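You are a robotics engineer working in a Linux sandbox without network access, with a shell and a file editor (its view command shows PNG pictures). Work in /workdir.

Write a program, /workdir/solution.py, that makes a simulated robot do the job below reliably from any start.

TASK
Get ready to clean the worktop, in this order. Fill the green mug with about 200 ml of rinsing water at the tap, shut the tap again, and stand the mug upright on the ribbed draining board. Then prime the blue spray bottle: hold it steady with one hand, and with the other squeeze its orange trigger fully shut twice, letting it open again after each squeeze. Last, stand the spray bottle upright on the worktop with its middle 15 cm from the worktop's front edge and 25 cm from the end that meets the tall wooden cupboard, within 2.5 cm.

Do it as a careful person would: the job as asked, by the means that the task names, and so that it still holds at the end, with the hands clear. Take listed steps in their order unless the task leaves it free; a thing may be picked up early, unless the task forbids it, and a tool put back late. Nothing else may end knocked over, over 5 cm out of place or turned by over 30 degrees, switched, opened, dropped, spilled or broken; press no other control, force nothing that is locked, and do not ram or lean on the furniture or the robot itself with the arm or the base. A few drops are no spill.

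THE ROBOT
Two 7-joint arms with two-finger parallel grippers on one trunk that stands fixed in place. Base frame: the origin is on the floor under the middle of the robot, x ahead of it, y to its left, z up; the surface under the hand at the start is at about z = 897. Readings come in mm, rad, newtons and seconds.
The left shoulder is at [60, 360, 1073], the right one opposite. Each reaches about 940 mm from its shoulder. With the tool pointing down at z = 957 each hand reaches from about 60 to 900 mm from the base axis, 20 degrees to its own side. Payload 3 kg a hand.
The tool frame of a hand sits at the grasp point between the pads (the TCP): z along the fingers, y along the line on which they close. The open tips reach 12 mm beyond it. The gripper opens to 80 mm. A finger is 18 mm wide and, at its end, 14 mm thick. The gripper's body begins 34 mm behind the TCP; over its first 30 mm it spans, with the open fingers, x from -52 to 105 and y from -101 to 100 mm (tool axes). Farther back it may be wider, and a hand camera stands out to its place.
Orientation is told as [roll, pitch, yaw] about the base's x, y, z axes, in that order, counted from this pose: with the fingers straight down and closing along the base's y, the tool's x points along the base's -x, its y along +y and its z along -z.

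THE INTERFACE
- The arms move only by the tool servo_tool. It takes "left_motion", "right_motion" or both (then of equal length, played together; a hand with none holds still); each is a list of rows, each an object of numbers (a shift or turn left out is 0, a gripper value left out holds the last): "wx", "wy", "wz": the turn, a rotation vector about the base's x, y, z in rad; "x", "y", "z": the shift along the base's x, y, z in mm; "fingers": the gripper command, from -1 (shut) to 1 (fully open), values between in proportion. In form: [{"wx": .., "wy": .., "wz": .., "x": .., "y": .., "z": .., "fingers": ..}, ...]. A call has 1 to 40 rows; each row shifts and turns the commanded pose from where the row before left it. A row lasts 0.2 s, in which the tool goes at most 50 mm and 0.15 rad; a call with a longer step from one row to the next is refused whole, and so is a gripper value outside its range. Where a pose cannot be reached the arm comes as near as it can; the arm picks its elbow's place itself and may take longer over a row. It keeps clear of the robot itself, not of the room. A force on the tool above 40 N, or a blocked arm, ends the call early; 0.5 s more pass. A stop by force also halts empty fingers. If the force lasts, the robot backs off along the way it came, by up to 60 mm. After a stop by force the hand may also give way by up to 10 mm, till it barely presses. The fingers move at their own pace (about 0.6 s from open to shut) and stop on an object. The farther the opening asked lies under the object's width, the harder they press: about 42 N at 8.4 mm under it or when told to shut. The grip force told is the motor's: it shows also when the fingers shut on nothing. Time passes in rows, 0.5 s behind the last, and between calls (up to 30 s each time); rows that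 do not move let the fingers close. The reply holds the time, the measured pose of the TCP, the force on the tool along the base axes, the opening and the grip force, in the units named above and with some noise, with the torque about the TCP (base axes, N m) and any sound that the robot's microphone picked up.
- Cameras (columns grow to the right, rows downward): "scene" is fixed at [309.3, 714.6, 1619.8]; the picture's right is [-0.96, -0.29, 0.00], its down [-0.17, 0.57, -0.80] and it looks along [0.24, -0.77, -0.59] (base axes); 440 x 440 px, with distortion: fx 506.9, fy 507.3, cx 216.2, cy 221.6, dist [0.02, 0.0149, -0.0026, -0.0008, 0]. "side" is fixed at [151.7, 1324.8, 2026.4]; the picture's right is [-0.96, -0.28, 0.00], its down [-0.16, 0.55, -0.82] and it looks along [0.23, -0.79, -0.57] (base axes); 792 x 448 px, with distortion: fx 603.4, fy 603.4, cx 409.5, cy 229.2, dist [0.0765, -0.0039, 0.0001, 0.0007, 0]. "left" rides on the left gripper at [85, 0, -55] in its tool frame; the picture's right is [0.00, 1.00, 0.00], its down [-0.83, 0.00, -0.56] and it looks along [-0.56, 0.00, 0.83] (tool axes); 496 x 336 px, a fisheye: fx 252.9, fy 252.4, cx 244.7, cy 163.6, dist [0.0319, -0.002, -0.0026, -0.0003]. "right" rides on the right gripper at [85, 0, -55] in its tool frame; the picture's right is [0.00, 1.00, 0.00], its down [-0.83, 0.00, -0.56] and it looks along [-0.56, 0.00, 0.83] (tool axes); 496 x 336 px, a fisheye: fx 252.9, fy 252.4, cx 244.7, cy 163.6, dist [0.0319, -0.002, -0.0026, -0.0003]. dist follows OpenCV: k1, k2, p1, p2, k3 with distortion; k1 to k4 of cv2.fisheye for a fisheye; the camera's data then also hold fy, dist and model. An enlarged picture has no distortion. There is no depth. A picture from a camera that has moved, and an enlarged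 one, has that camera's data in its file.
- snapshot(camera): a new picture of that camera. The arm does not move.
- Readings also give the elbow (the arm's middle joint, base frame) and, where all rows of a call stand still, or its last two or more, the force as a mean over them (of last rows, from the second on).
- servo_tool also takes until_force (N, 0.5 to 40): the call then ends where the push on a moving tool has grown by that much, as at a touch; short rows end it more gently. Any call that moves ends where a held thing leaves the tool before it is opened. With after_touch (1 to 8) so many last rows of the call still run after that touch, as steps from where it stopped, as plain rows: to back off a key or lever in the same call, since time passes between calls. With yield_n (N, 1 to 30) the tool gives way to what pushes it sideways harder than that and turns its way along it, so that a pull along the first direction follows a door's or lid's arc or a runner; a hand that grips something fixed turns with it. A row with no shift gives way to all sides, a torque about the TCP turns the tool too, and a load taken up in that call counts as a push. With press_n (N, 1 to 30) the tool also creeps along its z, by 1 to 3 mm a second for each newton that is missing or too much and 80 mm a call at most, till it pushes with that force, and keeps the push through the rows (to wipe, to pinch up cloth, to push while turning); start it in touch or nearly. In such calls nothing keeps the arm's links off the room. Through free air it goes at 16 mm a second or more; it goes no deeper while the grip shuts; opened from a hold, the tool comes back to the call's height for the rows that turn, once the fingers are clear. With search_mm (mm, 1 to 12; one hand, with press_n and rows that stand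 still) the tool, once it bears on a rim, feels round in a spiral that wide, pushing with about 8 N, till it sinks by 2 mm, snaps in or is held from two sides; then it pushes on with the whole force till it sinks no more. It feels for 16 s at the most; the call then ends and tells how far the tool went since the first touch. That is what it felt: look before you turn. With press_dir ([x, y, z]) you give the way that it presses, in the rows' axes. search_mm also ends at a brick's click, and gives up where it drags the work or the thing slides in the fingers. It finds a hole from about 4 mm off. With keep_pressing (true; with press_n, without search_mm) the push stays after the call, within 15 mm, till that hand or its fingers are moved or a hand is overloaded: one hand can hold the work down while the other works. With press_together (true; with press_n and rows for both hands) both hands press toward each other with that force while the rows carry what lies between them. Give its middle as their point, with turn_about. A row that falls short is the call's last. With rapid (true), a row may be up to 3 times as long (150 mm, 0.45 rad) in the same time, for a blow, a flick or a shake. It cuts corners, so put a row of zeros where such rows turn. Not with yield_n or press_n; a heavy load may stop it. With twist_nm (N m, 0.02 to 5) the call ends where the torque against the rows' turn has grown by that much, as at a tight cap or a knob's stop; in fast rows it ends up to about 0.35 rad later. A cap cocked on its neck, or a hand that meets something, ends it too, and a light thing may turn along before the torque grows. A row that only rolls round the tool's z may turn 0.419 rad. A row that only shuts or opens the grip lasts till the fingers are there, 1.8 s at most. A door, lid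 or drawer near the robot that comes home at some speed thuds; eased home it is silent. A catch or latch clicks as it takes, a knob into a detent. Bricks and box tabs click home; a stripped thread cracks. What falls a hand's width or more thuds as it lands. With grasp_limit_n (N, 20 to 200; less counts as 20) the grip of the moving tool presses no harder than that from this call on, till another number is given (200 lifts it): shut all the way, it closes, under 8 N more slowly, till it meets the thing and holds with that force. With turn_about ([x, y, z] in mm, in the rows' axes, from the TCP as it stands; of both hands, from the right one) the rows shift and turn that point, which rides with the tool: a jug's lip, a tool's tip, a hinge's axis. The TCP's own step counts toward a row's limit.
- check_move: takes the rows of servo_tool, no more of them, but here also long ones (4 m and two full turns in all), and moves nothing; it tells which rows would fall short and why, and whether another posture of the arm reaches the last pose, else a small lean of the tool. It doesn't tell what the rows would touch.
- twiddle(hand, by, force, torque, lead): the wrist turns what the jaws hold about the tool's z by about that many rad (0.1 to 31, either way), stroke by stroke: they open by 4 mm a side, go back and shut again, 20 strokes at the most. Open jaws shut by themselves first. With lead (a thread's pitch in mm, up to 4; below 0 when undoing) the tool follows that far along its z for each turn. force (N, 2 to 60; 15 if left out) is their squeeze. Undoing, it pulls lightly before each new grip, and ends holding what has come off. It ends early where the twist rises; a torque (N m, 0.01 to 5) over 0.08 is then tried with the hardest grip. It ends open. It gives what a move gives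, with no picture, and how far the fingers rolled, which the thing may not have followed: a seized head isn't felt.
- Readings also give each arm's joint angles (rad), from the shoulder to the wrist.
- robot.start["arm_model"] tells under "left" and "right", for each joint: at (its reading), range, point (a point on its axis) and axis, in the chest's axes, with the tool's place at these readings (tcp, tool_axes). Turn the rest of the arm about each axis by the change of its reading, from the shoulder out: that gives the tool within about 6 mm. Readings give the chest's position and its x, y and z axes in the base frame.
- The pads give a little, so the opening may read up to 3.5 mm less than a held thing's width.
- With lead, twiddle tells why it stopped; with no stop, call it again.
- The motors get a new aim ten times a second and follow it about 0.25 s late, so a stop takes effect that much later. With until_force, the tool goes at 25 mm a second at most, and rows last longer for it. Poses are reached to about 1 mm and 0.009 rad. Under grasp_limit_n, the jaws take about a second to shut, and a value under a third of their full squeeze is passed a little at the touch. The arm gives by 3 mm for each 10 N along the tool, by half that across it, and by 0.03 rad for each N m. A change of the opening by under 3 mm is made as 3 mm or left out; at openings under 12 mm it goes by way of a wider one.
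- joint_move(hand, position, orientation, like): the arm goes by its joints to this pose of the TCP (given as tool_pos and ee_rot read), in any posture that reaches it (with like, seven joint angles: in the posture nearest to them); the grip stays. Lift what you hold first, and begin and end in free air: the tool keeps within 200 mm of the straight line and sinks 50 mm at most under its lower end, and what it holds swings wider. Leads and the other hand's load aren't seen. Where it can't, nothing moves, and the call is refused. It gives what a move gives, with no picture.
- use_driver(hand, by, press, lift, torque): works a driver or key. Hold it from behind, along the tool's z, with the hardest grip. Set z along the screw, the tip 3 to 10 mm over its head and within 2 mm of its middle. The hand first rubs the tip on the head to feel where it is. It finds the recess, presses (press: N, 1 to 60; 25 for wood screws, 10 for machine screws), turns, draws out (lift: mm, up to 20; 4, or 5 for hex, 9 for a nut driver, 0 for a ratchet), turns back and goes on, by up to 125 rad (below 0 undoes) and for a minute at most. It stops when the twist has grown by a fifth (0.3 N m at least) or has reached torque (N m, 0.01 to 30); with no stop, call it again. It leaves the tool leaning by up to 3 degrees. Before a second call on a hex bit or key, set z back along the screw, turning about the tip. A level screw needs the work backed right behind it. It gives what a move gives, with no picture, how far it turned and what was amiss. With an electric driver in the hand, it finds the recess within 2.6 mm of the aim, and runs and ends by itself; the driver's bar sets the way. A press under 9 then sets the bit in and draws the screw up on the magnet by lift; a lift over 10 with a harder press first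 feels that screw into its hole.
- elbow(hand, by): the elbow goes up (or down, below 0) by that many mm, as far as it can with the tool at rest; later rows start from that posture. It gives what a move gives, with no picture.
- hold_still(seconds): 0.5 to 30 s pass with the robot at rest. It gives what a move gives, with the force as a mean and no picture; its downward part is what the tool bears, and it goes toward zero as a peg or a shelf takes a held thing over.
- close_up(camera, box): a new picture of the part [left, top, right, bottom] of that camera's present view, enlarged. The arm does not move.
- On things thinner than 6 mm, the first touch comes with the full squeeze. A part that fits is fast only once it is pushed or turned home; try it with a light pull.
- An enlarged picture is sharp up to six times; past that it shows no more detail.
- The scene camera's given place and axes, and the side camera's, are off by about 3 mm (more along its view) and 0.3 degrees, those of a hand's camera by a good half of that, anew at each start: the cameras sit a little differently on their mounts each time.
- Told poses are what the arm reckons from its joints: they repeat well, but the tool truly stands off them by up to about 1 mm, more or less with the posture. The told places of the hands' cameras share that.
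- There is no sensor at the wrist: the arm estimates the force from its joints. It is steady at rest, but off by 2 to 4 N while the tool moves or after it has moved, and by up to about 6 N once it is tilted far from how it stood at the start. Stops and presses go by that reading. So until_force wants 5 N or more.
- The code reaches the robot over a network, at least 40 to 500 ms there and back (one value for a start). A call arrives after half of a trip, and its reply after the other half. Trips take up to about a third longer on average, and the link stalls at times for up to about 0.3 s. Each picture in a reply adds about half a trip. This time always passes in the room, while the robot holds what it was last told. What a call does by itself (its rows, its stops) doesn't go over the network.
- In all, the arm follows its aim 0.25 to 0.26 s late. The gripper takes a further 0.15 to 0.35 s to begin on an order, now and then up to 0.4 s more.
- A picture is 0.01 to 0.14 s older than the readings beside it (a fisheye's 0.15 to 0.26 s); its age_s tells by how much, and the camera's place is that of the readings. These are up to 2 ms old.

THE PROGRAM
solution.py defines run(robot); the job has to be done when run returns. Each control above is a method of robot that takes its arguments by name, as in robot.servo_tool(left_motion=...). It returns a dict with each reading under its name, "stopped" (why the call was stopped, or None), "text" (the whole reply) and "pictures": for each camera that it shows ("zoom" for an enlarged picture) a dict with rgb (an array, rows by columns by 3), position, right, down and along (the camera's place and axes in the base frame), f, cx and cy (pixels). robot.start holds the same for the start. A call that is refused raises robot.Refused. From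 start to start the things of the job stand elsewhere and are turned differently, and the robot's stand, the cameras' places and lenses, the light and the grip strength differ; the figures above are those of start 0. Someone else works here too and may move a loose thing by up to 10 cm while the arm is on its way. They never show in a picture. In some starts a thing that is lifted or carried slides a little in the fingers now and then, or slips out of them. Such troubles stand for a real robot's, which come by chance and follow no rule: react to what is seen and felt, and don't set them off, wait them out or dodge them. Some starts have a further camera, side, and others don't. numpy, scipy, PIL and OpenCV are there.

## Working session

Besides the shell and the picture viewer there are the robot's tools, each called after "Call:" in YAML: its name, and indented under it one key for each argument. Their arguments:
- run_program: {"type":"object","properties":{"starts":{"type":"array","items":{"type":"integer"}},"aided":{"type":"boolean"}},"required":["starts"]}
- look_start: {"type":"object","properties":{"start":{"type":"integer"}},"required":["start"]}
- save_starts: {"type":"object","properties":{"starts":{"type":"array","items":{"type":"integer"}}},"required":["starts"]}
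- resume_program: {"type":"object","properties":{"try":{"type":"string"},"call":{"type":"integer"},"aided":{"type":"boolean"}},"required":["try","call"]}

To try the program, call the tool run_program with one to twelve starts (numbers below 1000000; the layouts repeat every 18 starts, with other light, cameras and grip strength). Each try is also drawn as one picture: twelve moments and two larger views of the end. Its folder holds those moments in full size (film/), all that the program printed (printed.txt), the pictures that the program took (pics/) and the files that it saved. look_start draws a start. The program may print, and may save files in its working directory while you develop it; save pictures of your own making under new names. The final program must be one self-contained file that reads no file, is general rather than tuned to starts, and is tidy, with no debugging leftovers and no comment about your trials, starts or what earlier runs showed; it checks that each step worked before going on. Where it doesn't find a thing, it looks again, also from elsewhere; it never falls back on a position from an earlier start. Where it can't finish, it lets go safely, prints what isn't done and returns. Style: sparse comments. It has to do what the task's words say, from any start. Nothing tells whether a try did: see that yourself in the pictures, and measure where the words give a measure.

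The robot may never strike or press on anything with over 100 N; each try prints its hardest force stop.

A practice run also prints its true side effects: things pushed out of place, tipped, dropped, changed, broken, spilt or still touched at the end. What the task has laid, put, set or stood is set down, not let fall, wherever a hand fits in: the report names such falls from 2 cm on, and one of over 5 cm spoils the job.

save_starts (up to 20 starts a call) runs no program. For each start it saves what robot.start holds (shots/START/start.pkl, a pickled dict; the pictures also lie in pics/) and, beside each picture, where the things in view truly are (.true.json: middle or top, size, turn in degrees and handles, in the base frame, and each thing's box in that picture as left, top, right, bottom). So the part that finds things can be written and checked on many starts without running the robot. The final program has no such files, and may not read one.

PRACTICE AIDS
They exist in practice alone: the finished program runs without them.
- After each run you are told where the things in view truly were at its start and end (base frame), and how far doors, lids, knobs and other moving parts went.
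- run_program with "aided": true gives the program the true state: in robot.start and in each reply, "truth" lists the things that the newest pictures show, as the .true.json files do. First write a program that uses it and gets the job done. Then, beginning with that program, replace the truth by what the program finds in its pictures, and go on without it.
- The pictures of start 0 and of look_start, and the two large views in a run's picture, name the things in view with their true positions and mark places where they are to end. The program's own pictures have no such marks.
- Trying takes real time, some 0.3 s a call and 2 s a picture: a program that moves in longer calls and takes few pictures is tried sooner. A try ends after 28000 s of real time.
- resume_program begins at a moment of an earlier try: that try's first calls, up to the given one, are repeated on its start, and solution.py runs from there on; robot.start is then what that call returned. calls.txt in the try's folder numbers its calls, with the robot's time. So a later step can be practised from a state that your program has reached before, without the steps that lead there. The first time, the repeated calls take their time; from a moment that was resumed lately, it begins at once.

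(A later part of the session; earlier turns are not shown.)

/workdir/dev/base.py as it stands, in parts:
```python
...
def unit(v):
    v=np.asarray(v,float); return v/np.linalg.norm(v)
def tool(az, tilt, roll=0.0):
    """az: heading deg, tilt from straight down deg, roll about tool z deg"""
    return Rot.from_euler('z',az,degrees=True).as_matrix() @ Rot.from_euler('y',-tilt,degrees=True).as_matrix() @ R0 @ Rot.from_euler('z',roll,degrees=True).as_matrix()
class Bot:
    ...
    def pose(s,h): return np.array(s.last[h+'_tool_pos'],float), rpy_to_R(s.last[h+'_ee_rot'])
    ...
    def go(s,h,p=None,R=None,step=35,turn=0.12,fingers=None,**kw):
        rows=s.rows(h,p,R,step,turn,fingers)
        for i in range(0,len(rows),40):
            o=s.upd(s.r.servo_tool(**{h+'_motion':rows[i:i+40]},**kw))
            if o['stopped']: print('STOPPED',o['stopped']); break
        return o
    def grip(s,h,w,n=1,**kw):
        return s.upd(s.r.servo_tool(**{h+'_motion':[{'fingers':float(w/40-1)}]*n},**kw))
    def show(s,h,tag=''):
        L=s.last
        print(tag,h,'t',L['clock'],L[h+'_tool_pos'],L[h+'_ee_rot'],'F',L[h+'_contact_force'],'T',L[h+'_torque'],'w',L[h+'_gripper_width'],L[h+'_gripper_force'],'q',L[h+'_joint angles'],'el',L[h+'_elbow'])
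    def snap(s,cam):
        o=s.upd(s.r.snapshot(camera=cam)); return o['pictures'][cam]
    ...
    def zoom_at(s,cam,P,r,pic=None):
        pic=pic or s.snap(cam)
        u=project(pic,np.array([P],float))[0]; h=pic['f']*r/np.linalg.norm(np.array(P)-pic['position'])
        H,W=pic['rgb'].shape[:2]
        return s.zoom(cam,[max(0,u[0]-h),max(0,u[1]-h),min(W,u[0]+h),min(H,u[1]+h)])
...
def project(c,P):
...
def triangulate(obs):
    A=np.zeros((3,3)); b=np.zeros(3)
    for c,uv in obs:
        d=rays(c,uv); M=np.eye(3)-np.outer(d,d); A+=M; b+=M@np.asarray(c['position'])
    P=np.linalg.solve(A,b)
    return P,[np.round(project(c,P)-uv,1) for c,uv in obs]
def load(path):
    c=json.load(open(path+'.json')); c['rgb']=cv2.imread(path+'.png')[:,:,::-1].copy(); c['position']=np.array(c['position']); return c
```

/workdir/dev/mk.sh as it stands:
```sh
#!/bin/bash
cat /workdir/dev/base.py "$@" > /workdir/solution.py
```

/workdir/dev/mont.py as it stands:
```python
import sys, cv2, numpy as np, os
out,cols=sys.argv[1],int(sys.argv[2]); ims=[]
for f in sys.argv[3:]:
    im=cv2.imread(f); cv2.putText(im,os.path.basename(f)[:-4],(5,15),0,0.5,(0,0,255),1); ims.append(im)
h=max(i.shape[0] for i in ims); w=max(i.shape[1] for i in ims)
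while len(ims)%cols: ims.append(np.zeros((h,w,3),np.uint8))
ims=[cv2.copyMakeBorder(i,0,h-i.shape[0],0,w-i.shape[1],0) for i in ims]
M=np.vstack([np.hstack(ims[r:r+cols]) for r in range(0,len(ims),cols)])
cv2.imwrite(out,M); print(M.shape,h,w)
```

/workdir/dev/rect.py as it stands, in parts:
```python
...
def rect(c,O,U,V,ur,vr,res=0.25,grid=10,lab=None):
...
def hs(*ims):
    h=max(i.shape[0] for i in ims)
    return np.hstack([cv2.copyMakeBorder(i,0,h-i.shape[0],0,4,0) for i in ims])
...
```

View /workdir/view/b.png

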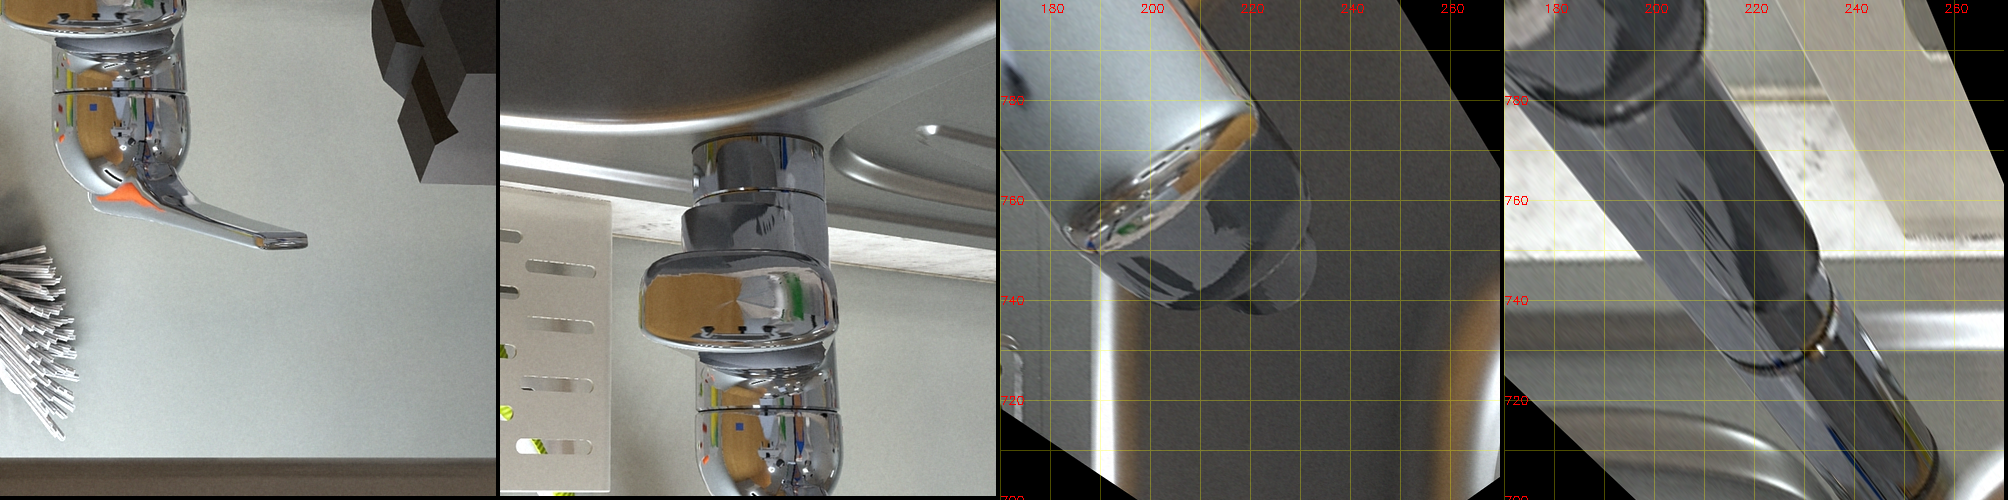

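```bash
cd /workdir; cat > dev/kin.py <<'E'
def skew(a): return np.array([[0,-a[2],a[1]],[a[2],0,-a[0]],[-a[1],a[0],0.]])
def rotvec(R):
    v=np.array([R[2,1]-R[1,2],R[0,2]-R[2,0],R[1,0]-R[0,1]])/2; s=np.linalg.norm(v); c=(np.trace(R)-1)/2
    if c<-0.99: return Rot.from_matrix(R).as_rotvec()
    return v*(np.arctan2(s,c)/s) if s>1e-9 else v
class Arm:
    def __init__(s,start,h):
        m=start['arm_model'][h]; c=np.array(start['chest position'])
        s.q0=np.array(m['at']); s.lim=np.array(m['range']); s.pt=np.array(m['point'])+c
        s.ax=np.array([unit(a) for a in m['axis']]); s.tcp=np.array(m['tcp'])+c
        s.R=Rot.from_matrix(np.array(m['tool_axes']).T).as_matrix()
        s.K=[skew(a) for a in s.ax]; s.K2=[k@k for k in s.K]
    def fk(s,q):
        R=np.eye(3); t=np.zeros(3); P=[];A=[]
        for i in range(7):
            P.append(R@s.pt[i]+t); A.append(R@s.ax[i]); d=q[i]-s.q0[i]
            Ri=np.eye(3)+np.sin(d)*s.K[i]+(1-np.cos(d))*s.K2[i]
            t=t+R@(s.pt[i]-Ri@s.pt[i]); R=R@Ri
        return R@s.tcp+t,R@s.R,np.array(P),np.array(A)
    def ik(s,q,p,R,it=30):
        q=np.array(q,float)
        for _ in range(it):
            p0,Ra,P,A=s.fk(q); e=np.r_[(p-p0)/300,rotvec(R@Ra.T)]
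            if np.linalg.norm(e)<1e-3: break
            J=np.vstack([np.cross(A,p0-P).T/300,A.T])
            room=np.minimum(q-s.lim[:,0],s.lim[:,1]-q); W=np.clip(room/0.4,0.02,1)
            dq=W*(J.T@np.linalg.solve(J*W@J.T+1e-3*np.eye(6),e))
            q=np.clip(q+dq*min(1,0.3/np.abs(dq).max()),s.lim[:,0],s.lim[:,1])
        return q,np.linalg.norm(e)
    def follow(s,q,poses):
        out=[]; p0,Ra,_,_=s.fk(q)
        for p,R in poses:
            p=np.asarray(p,float); w=rotvec(R@Ra.T); n=max(1,int(np.ceil(max(np.linalg.norm(p-p0)/40,np.linalg.norm(w)/0.15))))
            for k in range(1,n+1):
                q,e=s.ik(q,p0+(p-p0)*k/n,Rot.from_rotvec(w*k/n).as_matrix()@Ra); out.append((q,e))
            p0,Ra=p,R
        return out
    def room(s,q): return np.minimum(q-s.lim[:,0],s.lim[:,1]-q).min()
E
cat > /tmp/a.py <<'E'
import sys,glob; sys.path.insert(0,'/workdir/dev')
from base import *
exec(open('dev/kin.py').read())
np.set_printoptions(precision=2,suppress=True,linewidth=200)
s=pickle.load(open('shots/0/start.pkl','rb')); A=Arm(s,'right')
q=A.q0
for p,R,qq in (([400,-80,1300],tool(0,0),[0.166, -0.372, 0.407, 1.833, 0.141, 1.651, 0.559]),([400,-80,1300],tool(90,0),[0.407, -0.337, 0.22, 1.827, 0.073, 1.646, -0.949]),([500,-250,1250],tool(0,0),None),([700,-300,1120],tool(35,35),[0.101, 0.04, -0.038, 2.065, 0.578, 0.572, -0.967]),([750,-150,1150],tool(20,30),[0.316, 0.248, -0.028, 1.724, 0.059, 0.651, -0.093]),([740,-100,1100],tool(10,50),[0.724, 0.305, -0.435, 1.963, -0.504, 0.037, 0.684]),([700,-300,1100],tool(20,0),[0.176, 0.278, -0.094, 1.623, 0.026, 1.244, -0.269])):
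    q,e=A.follow(q,[(p,R)])[-1]; print(q,round(e,4),qq)
C=np.array([388.3,-220.1,982])
for az in range(-90,230,20):
    p=C+37*np.array([np.sin(np.radians(az)),-np.cos(np.radians(az)),0])
    r=A.follow(A.q0,[(p+[0,0,200],tool(az/2,0)),(p+[0,0,80],tool(az,22)),(p,tool(az,22))]); q,e=r[-1]
    print(az,q,round(max(x[1] for x in r),3),round(A.room(q),2),A.fk(q)[2][4])
E
python3 /tmp/a.py
```

```text
[ 0.16 -0.37  0.41  1.83  0.14  1.65  0.56] 0.0 [0.166, -0.372, 0.407, 1.833, 0.141, 1.651, 0.559]
[ 0.4  -0.34  0.23  1.83  0.08  1.64 -0.95] 0.0002 [0.407, -0.337, 0.22, 1.827, 0.073, 1.646, -0.949]
[ 0.04 -0.33  0.17  1.96  0.05  1.51  0.2 ] 0.0 None
[ 0.1   0.04 -0.04  2.06  0.58  0.58 -0.97] 0.0005 [0.101, 0.04, -0.038, 2.065, 0.578, 0.572, -0.967]
[ 0.31  0.24 -0.02  1.73  0.06  0.65 -0.09] 0.0001 [0.316, 0.248, -0.028, 1.724, 0.059, 0.651, -0.093]
[ 0.71  0.3  -0.42  1.96 -0.51  0.05  0.69] 0.0 [0.724, 0.305, -0.435, 1.963, -0.504, 0.037, 0.684]
[ 0.12  0.27 -0.03  1.63  0.01  1.24 -0.26] 0.0001 [0.176, 0.278, -0.094, 1.623, 0.026, 1.244, -0.269]
-90 [-0.32 -0.73  0.96  2.75  0.27  1.06  1.86] 0.0 0.21 [ 266.95 -166.12 1183.52]
-70 [-0.21 -0.78  0.87  2.86  0.23  0.92  1.55] 0.0 0.18 [ 243.75 -188.64 1173.4 ]
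-50 [-0.11 -0.8   0.76  2.96  0.21  0.75  1.22] 0.0 0.08 [ 228.79 -216.43 1162.75]
-30 [-0.03 -0.78  0.61  3.03  0.18  0.58  0.87] 0.001 0.01 [ 223.25 -245.31 1152.61]
-10 [-0.16 -0.81  0.76  3.04  0.61  0.51  0.17] 0.003 0.0 [ 223.87 -243.77 1141.87]
10 [-0.02 -0.68  0.5   3.04  0.56  0.4  -0.22] 0.004 0.0 [ 236.83 -264.86 1142.22]
30 [ 0.3  -0.58  0.01  3.02  0.26  0.34 -0.43] 0.001 0.02 [ 256.87 -295.83 1144.  ]
50 [ 0.42 -0.52 -0.14  2.94  0.35  0.42 -0.89] 0.0 0.09 [ 281.32 -299.02 1153.09]
70 [ 0.49 -0.46 -0.23  2.85  0.41  0.55 -1.28] 0.0 0.18 [ 309.23 -298.44 1164.64]
90 [ 0.52 -0.39 -0.27  2.76  0.42  0.7  -1.62] 0.0 0.28 [ 337.3  -293.47 1175.67]
110 [ 0.54 -0.32 -0.28  2.67  0.4   0.85 -1.91] 0.0 0.37 [ 362.21 -282.96 1185.05]
130 [ 0.58 -0.26 -0.28  2.59  0.34  0.98 -2.17] 0.0 0.45 [ 381.11 -266.98 1192.67]
150 [ 0.62 -0.22 -0.28  2.53  0.26  1.09 -2.41] 0.0 0.5 [ 391.81 -247.06 1198.64]
170 [ 0.68 -0.21 -0.28  2.5   0.17  1.17 -2.65] 0.0 0.53 [ 393.05 -225.97 1203.02]
190 [ 0.75 -0.21 -0.29  2.5   0.05  1.21 -2.87] 0.0 0.54 [ 384.83 -207.13 1205.79]
210 [ 0.83 -0.24 -0.31  2.53 -0.07  1.23 -3.09] 0.0 0.51 [ 368.54 -193.99 1206.95]
```

```bash
cd /workdir; cat > /tmp/a.py <<'E'
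import sys,glob; sys.path.insert(0,'/workdir/dev')
from rect import *
np.set_printoptions(precision=1,suppress=True)
c1=load('runs/003_start0/pics/039_right'); c2=load('runs/004_start0/pics/032_right'); c3=load('runs/003_start0/pics/000_right')
P,e=triangulate([(c1,project(c1,np.array([652,-226,900.]))),(c3,np.array([294,145.]))]); print(P,e)
cv2.imwrite('view/b.png',hs(*[rect(c,[0,0,P[2]],[0,-1,0],[1,0,0],(50,550),(520,1000),0.8,50,100) for c in (c2,c3)]))
E
python3 /tmp/a.py
```

```text
[ 778.1 -195.5  739.9] [array([0.3, 0.1]), array([-0.3, -0.1])]
```

View /workdir/view/b.png

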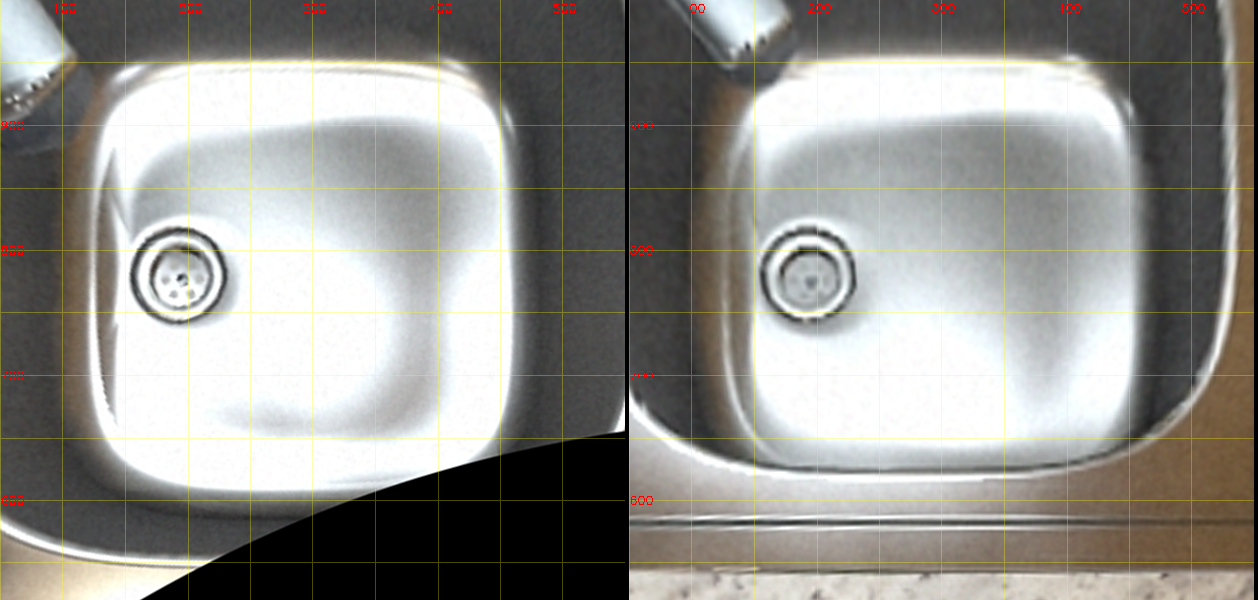

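```bash
cd /workdir; cat > dev/e3.py <<'E'
def T(b,name):
    for t in b.last.get('truth',[]):
        if t['name']==name: return {k:v for k,v in t.items() if k not in('box','size','shut_open')}
def pinch(C,az,z):
    a=np.radians(az); return np.array([C[0]+36.5*np.sin(a),C[1]-36.5*np.cos(a),z])
def run(robot):
    b=Bot(robot); h='right'; th=24
    C=[388.3,-220.1]; az=100
    b.go('left',[500,280,1300])
    b.go(h,pinch(C,az,1200),tool(az/2,0))
    b.go(h,pinch(C,az,1060),tool(az,th),fingers=-0.1); b.show(h)
    R=tool(az,th); p=pinch(C,az,981)
    b.go(h,p-R[:,2]*50,R); b.show(h); b.snap(h)
    b.go(h,p,R,step=10,until_force=8); b.show(h); b.snap(h)
    b.grip(h,0); b.show(h,'grip'); b.snap(h); print(T(b,'mug'))
    b.go(h,p+[0,0,20],R,step=8); b.show(h,'lift'); b.snap(h); print(T(b,'mug'))
    b.go(h,pinch([520,-290],70,1005),tool(70,th),step=25); b.show(h)
    b.go(h,pinch([725,-315],40,1005),tool(40,th),step=25); b.show(h); b.snap(h); print(T(b,'mug'))
    b.go(h,pinch([735,-305],40,835),tool(40,th),step=20); b.show(h); b.snap('scene')
    b.go(h,pinch([746,-224],40,835),tool(40,th),step=10,until_force=8); b.show(h); b.snap('scene');b.snap(h); print(T(b,'mug'))
    o=b.go(h,pinch([746,-224],40,810),tool(40,th),step=2,until_force=6); b.show(h); b.snap(h); print(T(b,'mug')); print(o['text'])
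    b.grip(h,30); b.show(h); b.snap(h); print(T(b,'mug'))
    p,R=b.pose(h)
    b.go(h,p+[-5,-5,35],R,step=10); b.show(h)
    b.go(h,p+[-40,-70,60],R,step=15); b.show(h)
    b.go(h,[680,-300,1080],tool(30,10),step=25); b.show(h)
    pic=b.snap(h); b.zoom_at(h,[746,-224,800],70,pic); print(T(b,'mug'))
E
dev/mk.sh dev/e3.py
```

```text
(no output)
```

Call:
run_program:
  starts: [0]
  aided: true

```text
start 0: the program ran to its end; ended at 33 s after 28 calls; force stops 0; side effects: none; picture: runs/005_start0/film.png
truly, at the start (base frame, mm): mug middle [378.0, -236.0, 947.0], turned -123.0 degrees; draining board top [760.0, 125.0, 892.0], turned -90.0 degrees; spray bottle middle [489.0, 1.0, 1035.0], turned 90.0 degrees; spray bottle trigger middle [486.0, -35.0, 1126.0], turned to -0.0 degrees (shut 0.0, open 20.0); worktop middle [675.0, 599.0, 881.0], turned -90.0 degrees; cooker hood high fan button middle [604.0, 337.0, 1562.0], slid to -0.0 (shut 0.0, open 2.0)
truly, at the end (base frame, mm): mug middle [729.0, -225.0, 803.0], turned 177.0 degrees; draining board top [760.0, 125.0, 892.0], turned -90.0 degrees; spray bottle middle [489.0, 1.0, 1035.0], turned 90.0 degrees; spray bottle trigger middle [486.0, -35.0, 1126.0], turned to -0.0 degrees (shut 0.0, open 20.0); worktop middle [675.0, 599.0, 881.0], turned -90.0 degrees; cooker hood high fan button middle [604.0, 337.0, 1562.0], slid to -0.0 (shut 0.0, open 2.0); tap spout middle [881.0, -122.0, 971.0], turned to 45.0 degrees (shut 0.0, open 62.0); cooker hood low fan button middle [604.0, 372.0, 1562.0], slid to -0.0 (shut 0.0, open 2.0); tap lever middle [897.0, -89.0, 1041.0], turned to -0.0 degrees (shut 0.0, open 28.0); cooker hood light button middle [604.0, 422.0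, 1562.0], slid to -0.0 (shut 0.0, open 2.0); tap temperature dome middle [929.0, -86.0, 1018.0], turned to 0.0 degrees (shut -45.0, open 45.0); washing-up liquid pump middle [1052.0, -284.0, 1080.0], slid to -0.0 (shut 0.0, open 7.0); pump collar middle [1058.0, -287.0, 990.0], turned -96.0 degrees; washing-up liquid bottle middle [1058.0, -287.0, 979.0], turned -96.0 degrees; sponge middle [1070.0, -175.0, 1018.0]; sink plug middle [1058.0, -350.0, 926.0], turned -90.0 degrees
truly, parts that move: spray bottle trigger turns from 0 (shut) to 20 (open) degrees: -0 at the start, -0 to -0 on the way, -0 at the end; cooker hood high fan button slides from 0 (shut) to 2 (open) mm: -0 at the start, -0 to -0 on the way, -0 at the end; cooker hood low fan button slides from 0 (shut) to 2 (open) mm: -0 at the start, -0 to -0 on the way, -0 at the end; cooker hood light button slides from 0 (shut) to 2 (open) mm: -0 at the start, -0 to -0 on the way, -0 at the end; front ring knob turns from 0 (shut) to 270 (open) degrees: 0 at the start, 0 to 0 on the way, 0 at the end; tap spout turns from 0 (shut) to 62 (open) degrees: 45 at the start, 45 to 45 on the way, 45 at the end; tap lever turns from 0 (shut) to 28 (open) degrees: -0 at the start, -0 to -0 on the way, -0 at the end; tap temperature dome turns from -45 (shut) to 45 (open) degrees: 0 at the start, 0 to 0 on the way, 0 at the end
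ed in row 3 (right hand): the force on the tool changed by as much as was asked; the commanded pose now lies on the row's line, as far along as the tool got
 right t 25.7 [769.3, -252.7, 839.1] [0.003, -0.422, 0.7] F [0.6, -0.7, 0.9] T [-0.04, 0.18, -0.06] w 5.9 41.9 q [0.389, 0.737, -0.265, 1.724, 0.904, 0.475, -1.25] el [319.0, -276.9, 1254.0]
{'name': 'mug', 'centre': [729.0, -224.0, 804.0], 'yaw': 177.0, 'tilt': 1, 'foot_top_z': [755.0, 853.0], 'handles': [[675.0, -221.0, 811.0]]}
clock: 25.7
left_tool_pos: [499.6, 280.2, 1300.1]
left_ee_rot: [0.0, 0.0, 0.001]
left_contact_force: [1.0, 1.3, -0.9]
left_torque: [-0.27, 0.05, 0.15]
left_gripper_width: 80.0
left_gripper_force: 0.1
left_joint angles: [0.316, -0.316, -0.11, 1.817, -0.033, 1.637, 0.211]
left_elbow: [44.0, 375.1, 1399.1]
right_tool_pos: [769.3, -252.7, 839.1]
right_ee_rot: [0.003, -0.422, 0.7]
right_contact_force: [0.6, -0.7, 0.9]
right_torque: [-0.04, 0.18, -0.06]
right_gripper_width: 5.9
right_gripper_force: 41.9
right_joint angles: [0.389, 0.737, -0.265, 1.724, 0.904, 0.475, -1.25]
right_elbow: [319.0, -276.9, 1254.0]
right joints allow a turn about the tool's z of: [3.491, -3.665]
chest position: [-0.1, -0.2, 1073.0]
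chest axes: [[1.0, 0.0, 0.0001], [0.0, 1.0, 0.0001], [-0.0001, -0.0001, 1.0]]
stopped in row 3 (right hand): the force on the tool changed by as much as was asked; the commanded pose now lies on the row's line, as far along as the tool got
 right t 27.4 [769.1, -252.6, 839.2] [0.002, -0.421, 0.7] F [0.8, 0.1, -1.1] T [-0.16, 0.05, -0.12] w 29.8 0.0 q [0.389, 0.735, -0.265, 1.724, 0.902, 0.475, -1.248] el [319.0, -276.9, 1254.0]
{'name': 'mug', 'centre': [729.0, -225.0, 803.0], 'yaw': 177.0, 'tilt': 0, 'foot_top_z': [756.0, 851.0], 'handles': [[676.0, -222.0, 811.0]]}
 right t 29.0 [764.0, -256.7, 872.3] [-0.011, -0.424, 0.705] F [-1.0, 1.1, 0.5] T [-0.23, -0.13, -0.04] w 29.8 0.1 q [0.41, 0.656, -0.293, 1.777, 0.862, 0.489, -1.22] el [304.1, -280.2, 1275.0]
 right t 30.8 [730.2, -322.9, 900.1] [0.002, -0.417, 0.7] F [-0.7, 0.4, 0.1] T [-0.14, -0.14, 0.07] w 29.8 0.0 q [0.339, 0.508, -0.314, 1.93, 0.85, 0.527, -1.318] el [278.0, -310.1, 1311.0]
 right t 33.0 [679.2, -299.8, 1079.3] [-0.009, -0.174, 0.522] F [-0.5, -0.6, -0.2] T [-0.04, -0.02, 0.13] w 29.8 0.2 q [0.661, 0.161, -0.609, 1.92, 0.201, 0.937, -0.562] el [180.8, -325.0, 1374.0]
{'name': 'mug', 'centre': [729.0, -225.0, 803.0], 'yaw': 177.0, 'tilt': 0, 'foot_top_z': [756.0, 851.0], 'handles': [[676.0, -222.0, 811.0]]}
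```

```bash
cd /workdir; grep -E "^( |grip|lift|\{|STOP)" runs/005_start0/printed.txt | cut -c1-190 | head -22; python3 dev/mont.py view/a.png 4 runs/005_start0/pics/0[0-9][1-9]*.png runs/005_start0/pics/0[1-9]0*.png
```

```text
 right t 6.6 [423.7, -213.7, 1060.0] [0.004, -0.421, 1.747] F [-1.7, 1.0, 1.1] T [-0.24, -0.25, 0.0] w 35.9 0.1 q [0.503, -0.492, -0.267, 2.616, 0.353, 0.997, -1.674] el [1.0, -417.1, 1389.1
 right t 7.6 [427.4, -233.3, 1026.5] [0.005, -0.421, 1.742] F [-2.2, 1.2, -0.2] T [-0.08, -0.24, 0.03] w 35.9 0.0 q [0.494, -0.445, -0.311, 2.66, 0.363, 0.93, -1.754] el [14.9, -412.9, 1392.
 right t 10.3 [424.8, -213.8, 981.7] [-0.004, -0.421, 1.745] F [-0.9, 0.8, 1.1] T [-0.16, -0.17, -0.09] w 35.9 0.0 q [0.553, -0.356, -0.307, 2.714, 0.454, 0.778, -1.81] el [42.0, -400.1, 139
grip right t 11.8 [424.8, -214.3, 981.9] [0.002, -0.421, 1.743] F [-1.3, 0.4, 2.0] T [-0.11, 0.05, -0.07] w 6.1 42.5 q [0.552, -0.354, -0.309, 2.71, 0.45, 0.787, -1.808] el [43.0, -400.0, 13
{'name': 'mug', 'centre': [379.0, -235.0, 948.0], 'yaw': -124.0, 'tilt': 0, 'foot_top_z': [900.0, 995.0], 'handles': [[349.0, -280.0, 955.0]]}
lift right t 13.1 [424.8, -213.9, 1000.7] [-0.007, -0.42, 1.747] F [-1.7, -0.1, -2.9] T [-0.03, -0.2, 0.0] w 5.9 42.2 q [0.538, -0.398, -0.295, 2.7, 0.422, 0.826, -1.773] el [29.9, -405.9, 1
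{'name': 'mug', 'centre': [380.0, -234.0, 965.0], 'yaw': -123.0, 'tilt': 2, 'foot_top_z': [915.0, 1014.0], 'handles': [[350.0, -279.0, 971.0]]}
 right t 15.3 [554.0, -302.8, 1004.5] [-0.005, -0.418, 1.223] F [-1.9, 0.8, -2.6] T [-0.26, -0.2, -0.09] w 5.9 42.0 q [0.429, -0.124, -0.394, 2.442, 0.525, 0.719, -1.571] el [106.1, -374.1, 
 right t 17.5 [748.9, -342.3, 1005.5] [0.007, -0.414, 0.696] F [-0.6, 1.2, -3.2] T [-0.2, -0.19, 0.03] w 5.9 41.7 q [0.358, 0.391, -0.41, 1.834, 0.654, 0.728, -1.147] el [250.0, -324.0, 1336
{'name': 'mug', 'centre': [708.0, -314.0, 970.0], 'yaw': 177.0, 'tilt': 1, 'foot_top_z': [921.0, 1019.0], 'handles': [[654.0, -310.0, 977.0]]}
 right t 20.1 [759.0, -333.8, 837.9] [0.009, -0.419, 0.696] F [0.5, -1.1, 4.5] T [-0.1, 0.32, 0.32] w 5.9 41.7 q [0.257, 0.696, -0.25, 1.778, 0.925, 0.51, -1.393] el [320.9, -312.9, 1263.9]
 right t 24.2 [769.3, -253.2, 837.7] [0.007, -0.42, 0.7] F [0.1, -3.4, 6.0] T [0.14, 0.39, 0.27] w 5.9 42.9 q [0.387, 0.74, -0.267, 1.719, 0.906, 0.482, -1.251] el [320.1, -277.0, 1253.0]
{'name': 'mug', 'centre': [728.0, -224.0, 804.0], 'yaw': 177.0, 'tilt': 0, 'foot_top_z': [756.0, 851.0], 'handles': [[675.0, -221.0, 811.0]]}
STOPPED stopped in row 3 (right hand): the force on the tool changed by as much as was asked; the commanded pose now lies on the row's line, as far along as the tool got
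 right t 25.7 [769.3, -252.7, 839.1] [0.003, -0.422, 0.7] F [0.6, -0.7, 0.9] T [-0.04, 0.18, -0.06] w 5.9 41.9 q [0.389, 0.737, -0.265, 1.724, 0.904, 0.475, -1.25] el [319.0, -276.9, 1254.0]
{'name': 'mug', 'centre': [729.0, -224.0, 804.0], 'yaw': 177.0, 'tilt': 1, 'foot_top_z': [755.0, 853.0], 'handles': [[675.0, -221.0, 811.0]]}
 right t 27.4 [769.1, -252.6, 839.2] [0.002, -0.421, 0.7] F [0.8, 0.1, -1.1] T [-0.16, 0.05, -0.12] w 29.8 0.0 q [0.389, 0.735, -0.265, 1.724, 0.902, 0.475, -1.248] el [319.0, -276.9, 1254.0
{'name': 'mug', 'centre': [729.0, -225.0, 803.0], 'yaw': 177.0, 'tilt': 0, 'foot_top_z': [756.0, 851.0], 'handles': [[676.0, -222.0, 811.0]]}
 right t 29.0 [764.0, -256.7, 872.3] [-0.011, -0.424, 0.705] F [-1.0, 1.1, 0.5] T [-0.23, -0.13, -0.04] w 29.8 0.1 q [0.41, 0.656, -0.293, 1.777, 0.862, 0.489, -1.22] el [304.1, -280.2, 1275
 right t 30.8 [730.2, -322.9, 900.1] [0.002, -0.417, 0.7] F [-0.7, 0.4, 0.1] T [-0.14, -0.14, 0.07] w 29.8 0.0 q [0.339, 0.508, -0.314, 1.93, 0.85, 0.527, -1.318] el [278.0, -310.1, 1311.0]
 right t 33.0 [679.2, -299.8, 1079.3] [-0.009, -0.174, 0.522] F [-0.5, -0.6, -0.2] T [-0.04, -0.02, 0.13] w 29.8 0.2 q [0.661, 0.161, -0.609, 1.92, 0.201, 0.937, -0.562] el [180.8, -325.0, 1
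{'name': 'mug', 'centre': [729.0, -225.0, 803.0], 'yaw': 177.0, 'tilt': 0, 'foot_top_z': [756.0, 851.0], 'handles': [[676.0, -222.0, 811.0]]}[ WARN:0@0.069] global loadsave.cpp:275 findDecoder imread_('runs/005_start0/pics/0[1-9]0*.png'): can't open/read file: check file path/integrity
Traceback (most recent call last):
  File "/workdir/dev/mont.py", line 5, in <module>
    h=max(i.shape[0] for i in ims); w=max(i.shape[1] for i in ims)
  File "/workdir/dev/mont.py", line 5, in <genexpr>
    h=max(i.shape[0] for i in ims); w=max(i.shape[1] for i in ims)
          ^^^^^^^
AttributeError: 'NoneType' object has no attribute 'shape'
```

View /workdir/view/a.png

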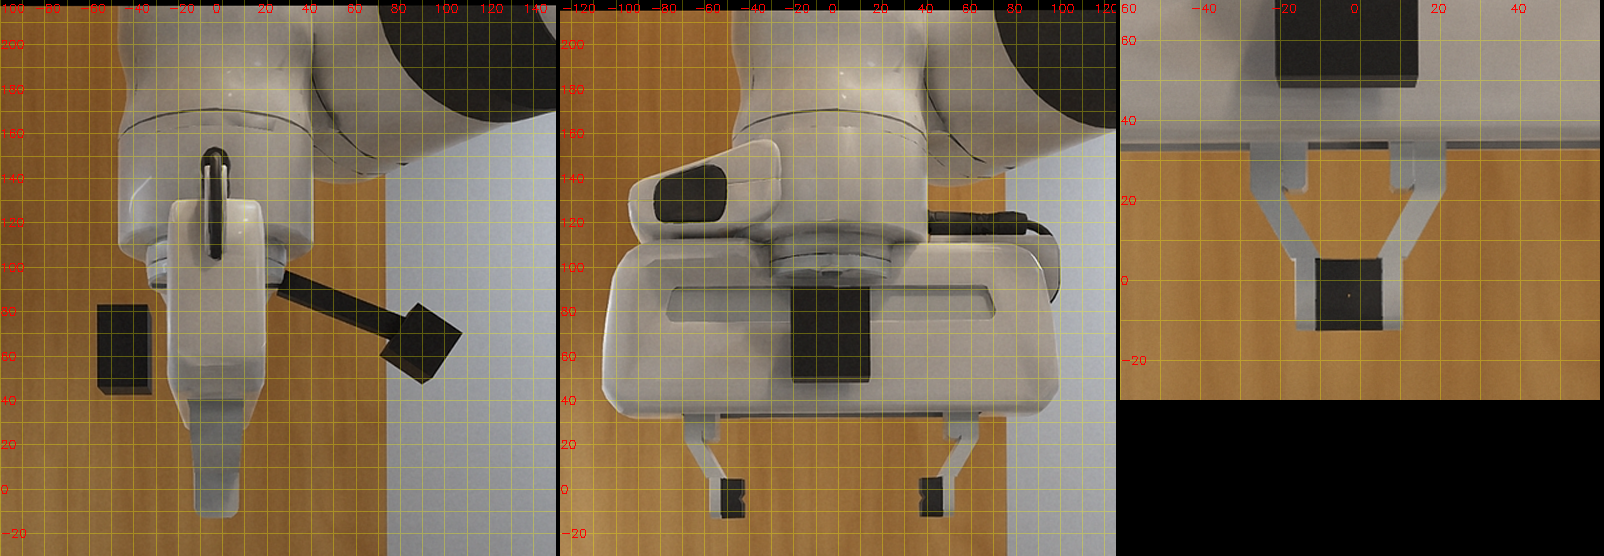

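```bash
cd /workdir; python3 dev/mont.py view/a.png 4 $(ls runs/005_start0/pics/*.png | grep -v 000_); cat > /tmp/a.py <<'E'
import sys,glob; sys.path.insert(0,'/workdir/dev')
from base import *
exec(open('dev/kin.py').read())
np.set_printoptions(precision=2,suppress=True,linewidth=200)
s=pickle.load(open('shots/0/start.pkl','rb')); A=Arm(s,'right')
for (x0,y0) in ((250,-550),(250,-450),(300,-500),(300,-450)):
  tip=np.array([x0+582,y0+455.7,1046.3])
  for az,th,roll in ((5,45,0),(5,60,0),(15,60,90),(15,60,-90),(25,60,90),(25,60,-90),(25,75,90),(25,75,-90),(25,90,-90)):
    R=tool(az,th,roll); p=tip+[8,0,0]
    r=A.follow(A.q0,[([x0+450,y0+330,1150],tool(az,30)),(p-[50,15,0],R),(p,R)]); q,e=r[-1]
    print((x0,y0),az,th,roll,q,round(max(x[1] for x in r),3),round(A.room(q),2),'cam',(p+R@[85,0,-55]-tip).round())
E
python3 /tmp/a.py
```

```text
(1488, 1984, 3) 496 496
(250, -550) 5 45 0 [ 0.28  0.63  0.04  1.49 -0.63  0.3   0.75] 0.0 0.87 cam [-91.  -9. -21.]
(250, -550) 5 60 0 [ 0.56  0.69 -0.41  1.47 -1.22 -0.01  1.51] 0.001 0.57 cam [-82.  -8. -46.]
(250, -550) 15 60 90 [ 0.48  0.7  -0.05  1.54  0.83 -0.19  0.87] 0.0 0.39 cam [-60.  70.  28.]
(250, -550) 15 60 -90 [ 0.7   0.96 -0.88  1.08 -1.76 -0.45  0.77] 0.001 0.12 cam [-16. -94.  28.]
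(250, -550) 25 60 90 [-0.11  1.01  1.01  1.06  1.75 -0.48 -0.89] 0.001 0.09 cam [-71.  57.  28.]
(250, -550) 25 60 -90 [ 0.08  0.7   0.2   1.59 -0.57 -0.19 -1.22] 0.0 0.39 cam [  1. -97.  28.]
(250, -550) 25 75 90 [ 0.14  0.7   0.27  1.31  2.84  0.15 -1.46] 0.001 0.02 cam [-76.  55.  14.]
(250, -550) 25 75 -90 [-0.1   0.86  0.6   1.63  0.01 -0.53 -2.04] 0.084 0.04 cam [ -4. -99.  14.]
(250, -550) 25 90 -90 [-0.43  1.73  1.68  1.58 -0.03 -0.58 -3.31] 0.413 0.0 cam [  -6. -100.    0.]
(250, -450) 5 45 0 [ 0.36  0.78  0.12  1.23 -0.74  0.48  0.88] 0.0 0.95 cam [-91.  -9. -21.]
(250, -450) 5 60 0 [ 0.48  0.77 -0.11  1.28 -1.22  0.25  1.44] 0.0 0.64 cam [-82.  -8. -46.]
(250, -450) 15 60 90 [ 0.77  0.84 -0.44  1.42  0.18 -0.08  1.77] 0.0 0.31 cam [-60.  70.  28.]
(250, -450) 15 60 -90 [ 0.35  0.79  0.02  1.27 -1.25  0.1  -0.29] 0.0 0.68 cam [-16. -94.  28.]
(250, -450) 25 60 90 [ 0.55  0.8  -0.04  1.37  0.68 -0.09  0.95] 0.0 0.49 cam [-71.  57.  28.]
(250, -450) 25 60 -90 [ 0.22  0.82  0.18  1.3  -1.06 -0.02 -0.67] 0.0 0.55 cam [  1. -97.  28.]
(250, -450) 25 75 90 [ 0.42  0.89  0.04  1.41  0.04 -0.47  1.51] 0.024 0.11 cam [-76.  55.  14.]
(250, -450) 25 75 -90 [ 0.25  0.87  0.24  1.04 -2.84  0.06  1.08] 0.001 0.03 cam [ -4. -99.  14.]
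(250, -450) 25 90 -90 [ 1.    0.95 -0.79  1.29 -2.86  0.48  2.08] 0.183 0.0 cam [  -6. -100.    0.]
(300, -500) 5 45 0 [ 0.34  0.89  0.06  1.06 -0.52  0.48  0.65] 0.0 0.84 cam [-91.  -9. -21.]
(300, -500) 5 60 0 [ 0.46  0.88 -0.22  1.16 -0.86  0.15  1.11] 0.001 0.73 cam [-82.  -8. -46.]
(300, -500) 15 60 90 [ 0.61  0.92 -0.32  1.23  0.44 -0.01  1.43] 0.0 0.57 cam [-60.  70.  28.]
(300, -500) 15 60 -90 [ 0.23  0.9   0.11  1.15 -0.98  0.08 -0.65] 0.0 0.66 cam [-16. -94.  28.]
(300, -500) 25 60 90 [ 0.44  0.89 -0.02  1.18  0.74  0.02  0.84] 0.0 0.6 cam [-71.  57.  28.]
(300, -500) 25 60 -90 [ 0.09  0.93  0.33  1.19 -0.69  0.01 -1.18] 0.0 0.59 cam [  1. -97.  28.]
(300, -500) 25 75 90 [-0.02  1.18  0.99  1.1   0.64 -0.41  0.11] 0.001 0.16 cam [-76.  55.  14.]
(300, -500) 25 75 -90 [ 0.45  1.04 -0.37  1.09 -0.65 -0.42 -0.7 ] 0.001 0.16 cam [ -4. -99.  14.]
(300, -500) 25 90 -90 [-0.14  1.72  1.77  1.14 -0.04 -0.55 -3.36] 0.241 0.0 cam [  -6. -100.    0.]
(300, -450) 5 45 0 [ 0.39  1.02  0.1   0.82 -0.56  0.6   0.67] 0.0 0.7 cam [-91.  -9. -21.]
(300, -450) 5 60 0 [ 0.47  0.97 -0.13  1.   -0.87  0.27  1.1 ] 0.0 0.76 cam [-82.  -8. -46.]
(300, -450) 15 60 90 [ 0.67  1.01 -0.4   1.09  0.24  0.06  1.71] 0.0 0.37 cam [-60.  70.  28.]
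(300, -450) 15 60 -90 [ 0.28  0.99  0.15  1.   -0.98  0.18 -0.66] 0.0 0.74 cam [-16. -94.  28.]
(300, -450) 25 60 90 [ 0.53  0.98 -0.13  1.06  0.55  0.06  1.13] 0.0 0.64 cam [-71.  57.  28.]
(300, -450) 25 60 -90 [ 0.17  1.02  0.33  1.03 -0.77  0.1  -1.09] 0.0 0.68 cam [  1. -97.  28.]
(300, -450) 25 75 90 [ 0.28  1.19  0.66  0.76  1.05 -0.29 -0.04] 0.0 0.29 cam [-76.  55.  14.]
(300, -450) 25 75 -90 [ 0.46  1.18 -0.46  0.74 -1.1  -0.28 -0.1 ] 0.001 0.29 cam [ -4. -99.  14.]
(300, -450) 25 90 -90 [ 0.72  1.72 -1.86  0.83  0.12 -0.52  0.22] 0.207 0.01 cam [  -6. -100.    0.]
```

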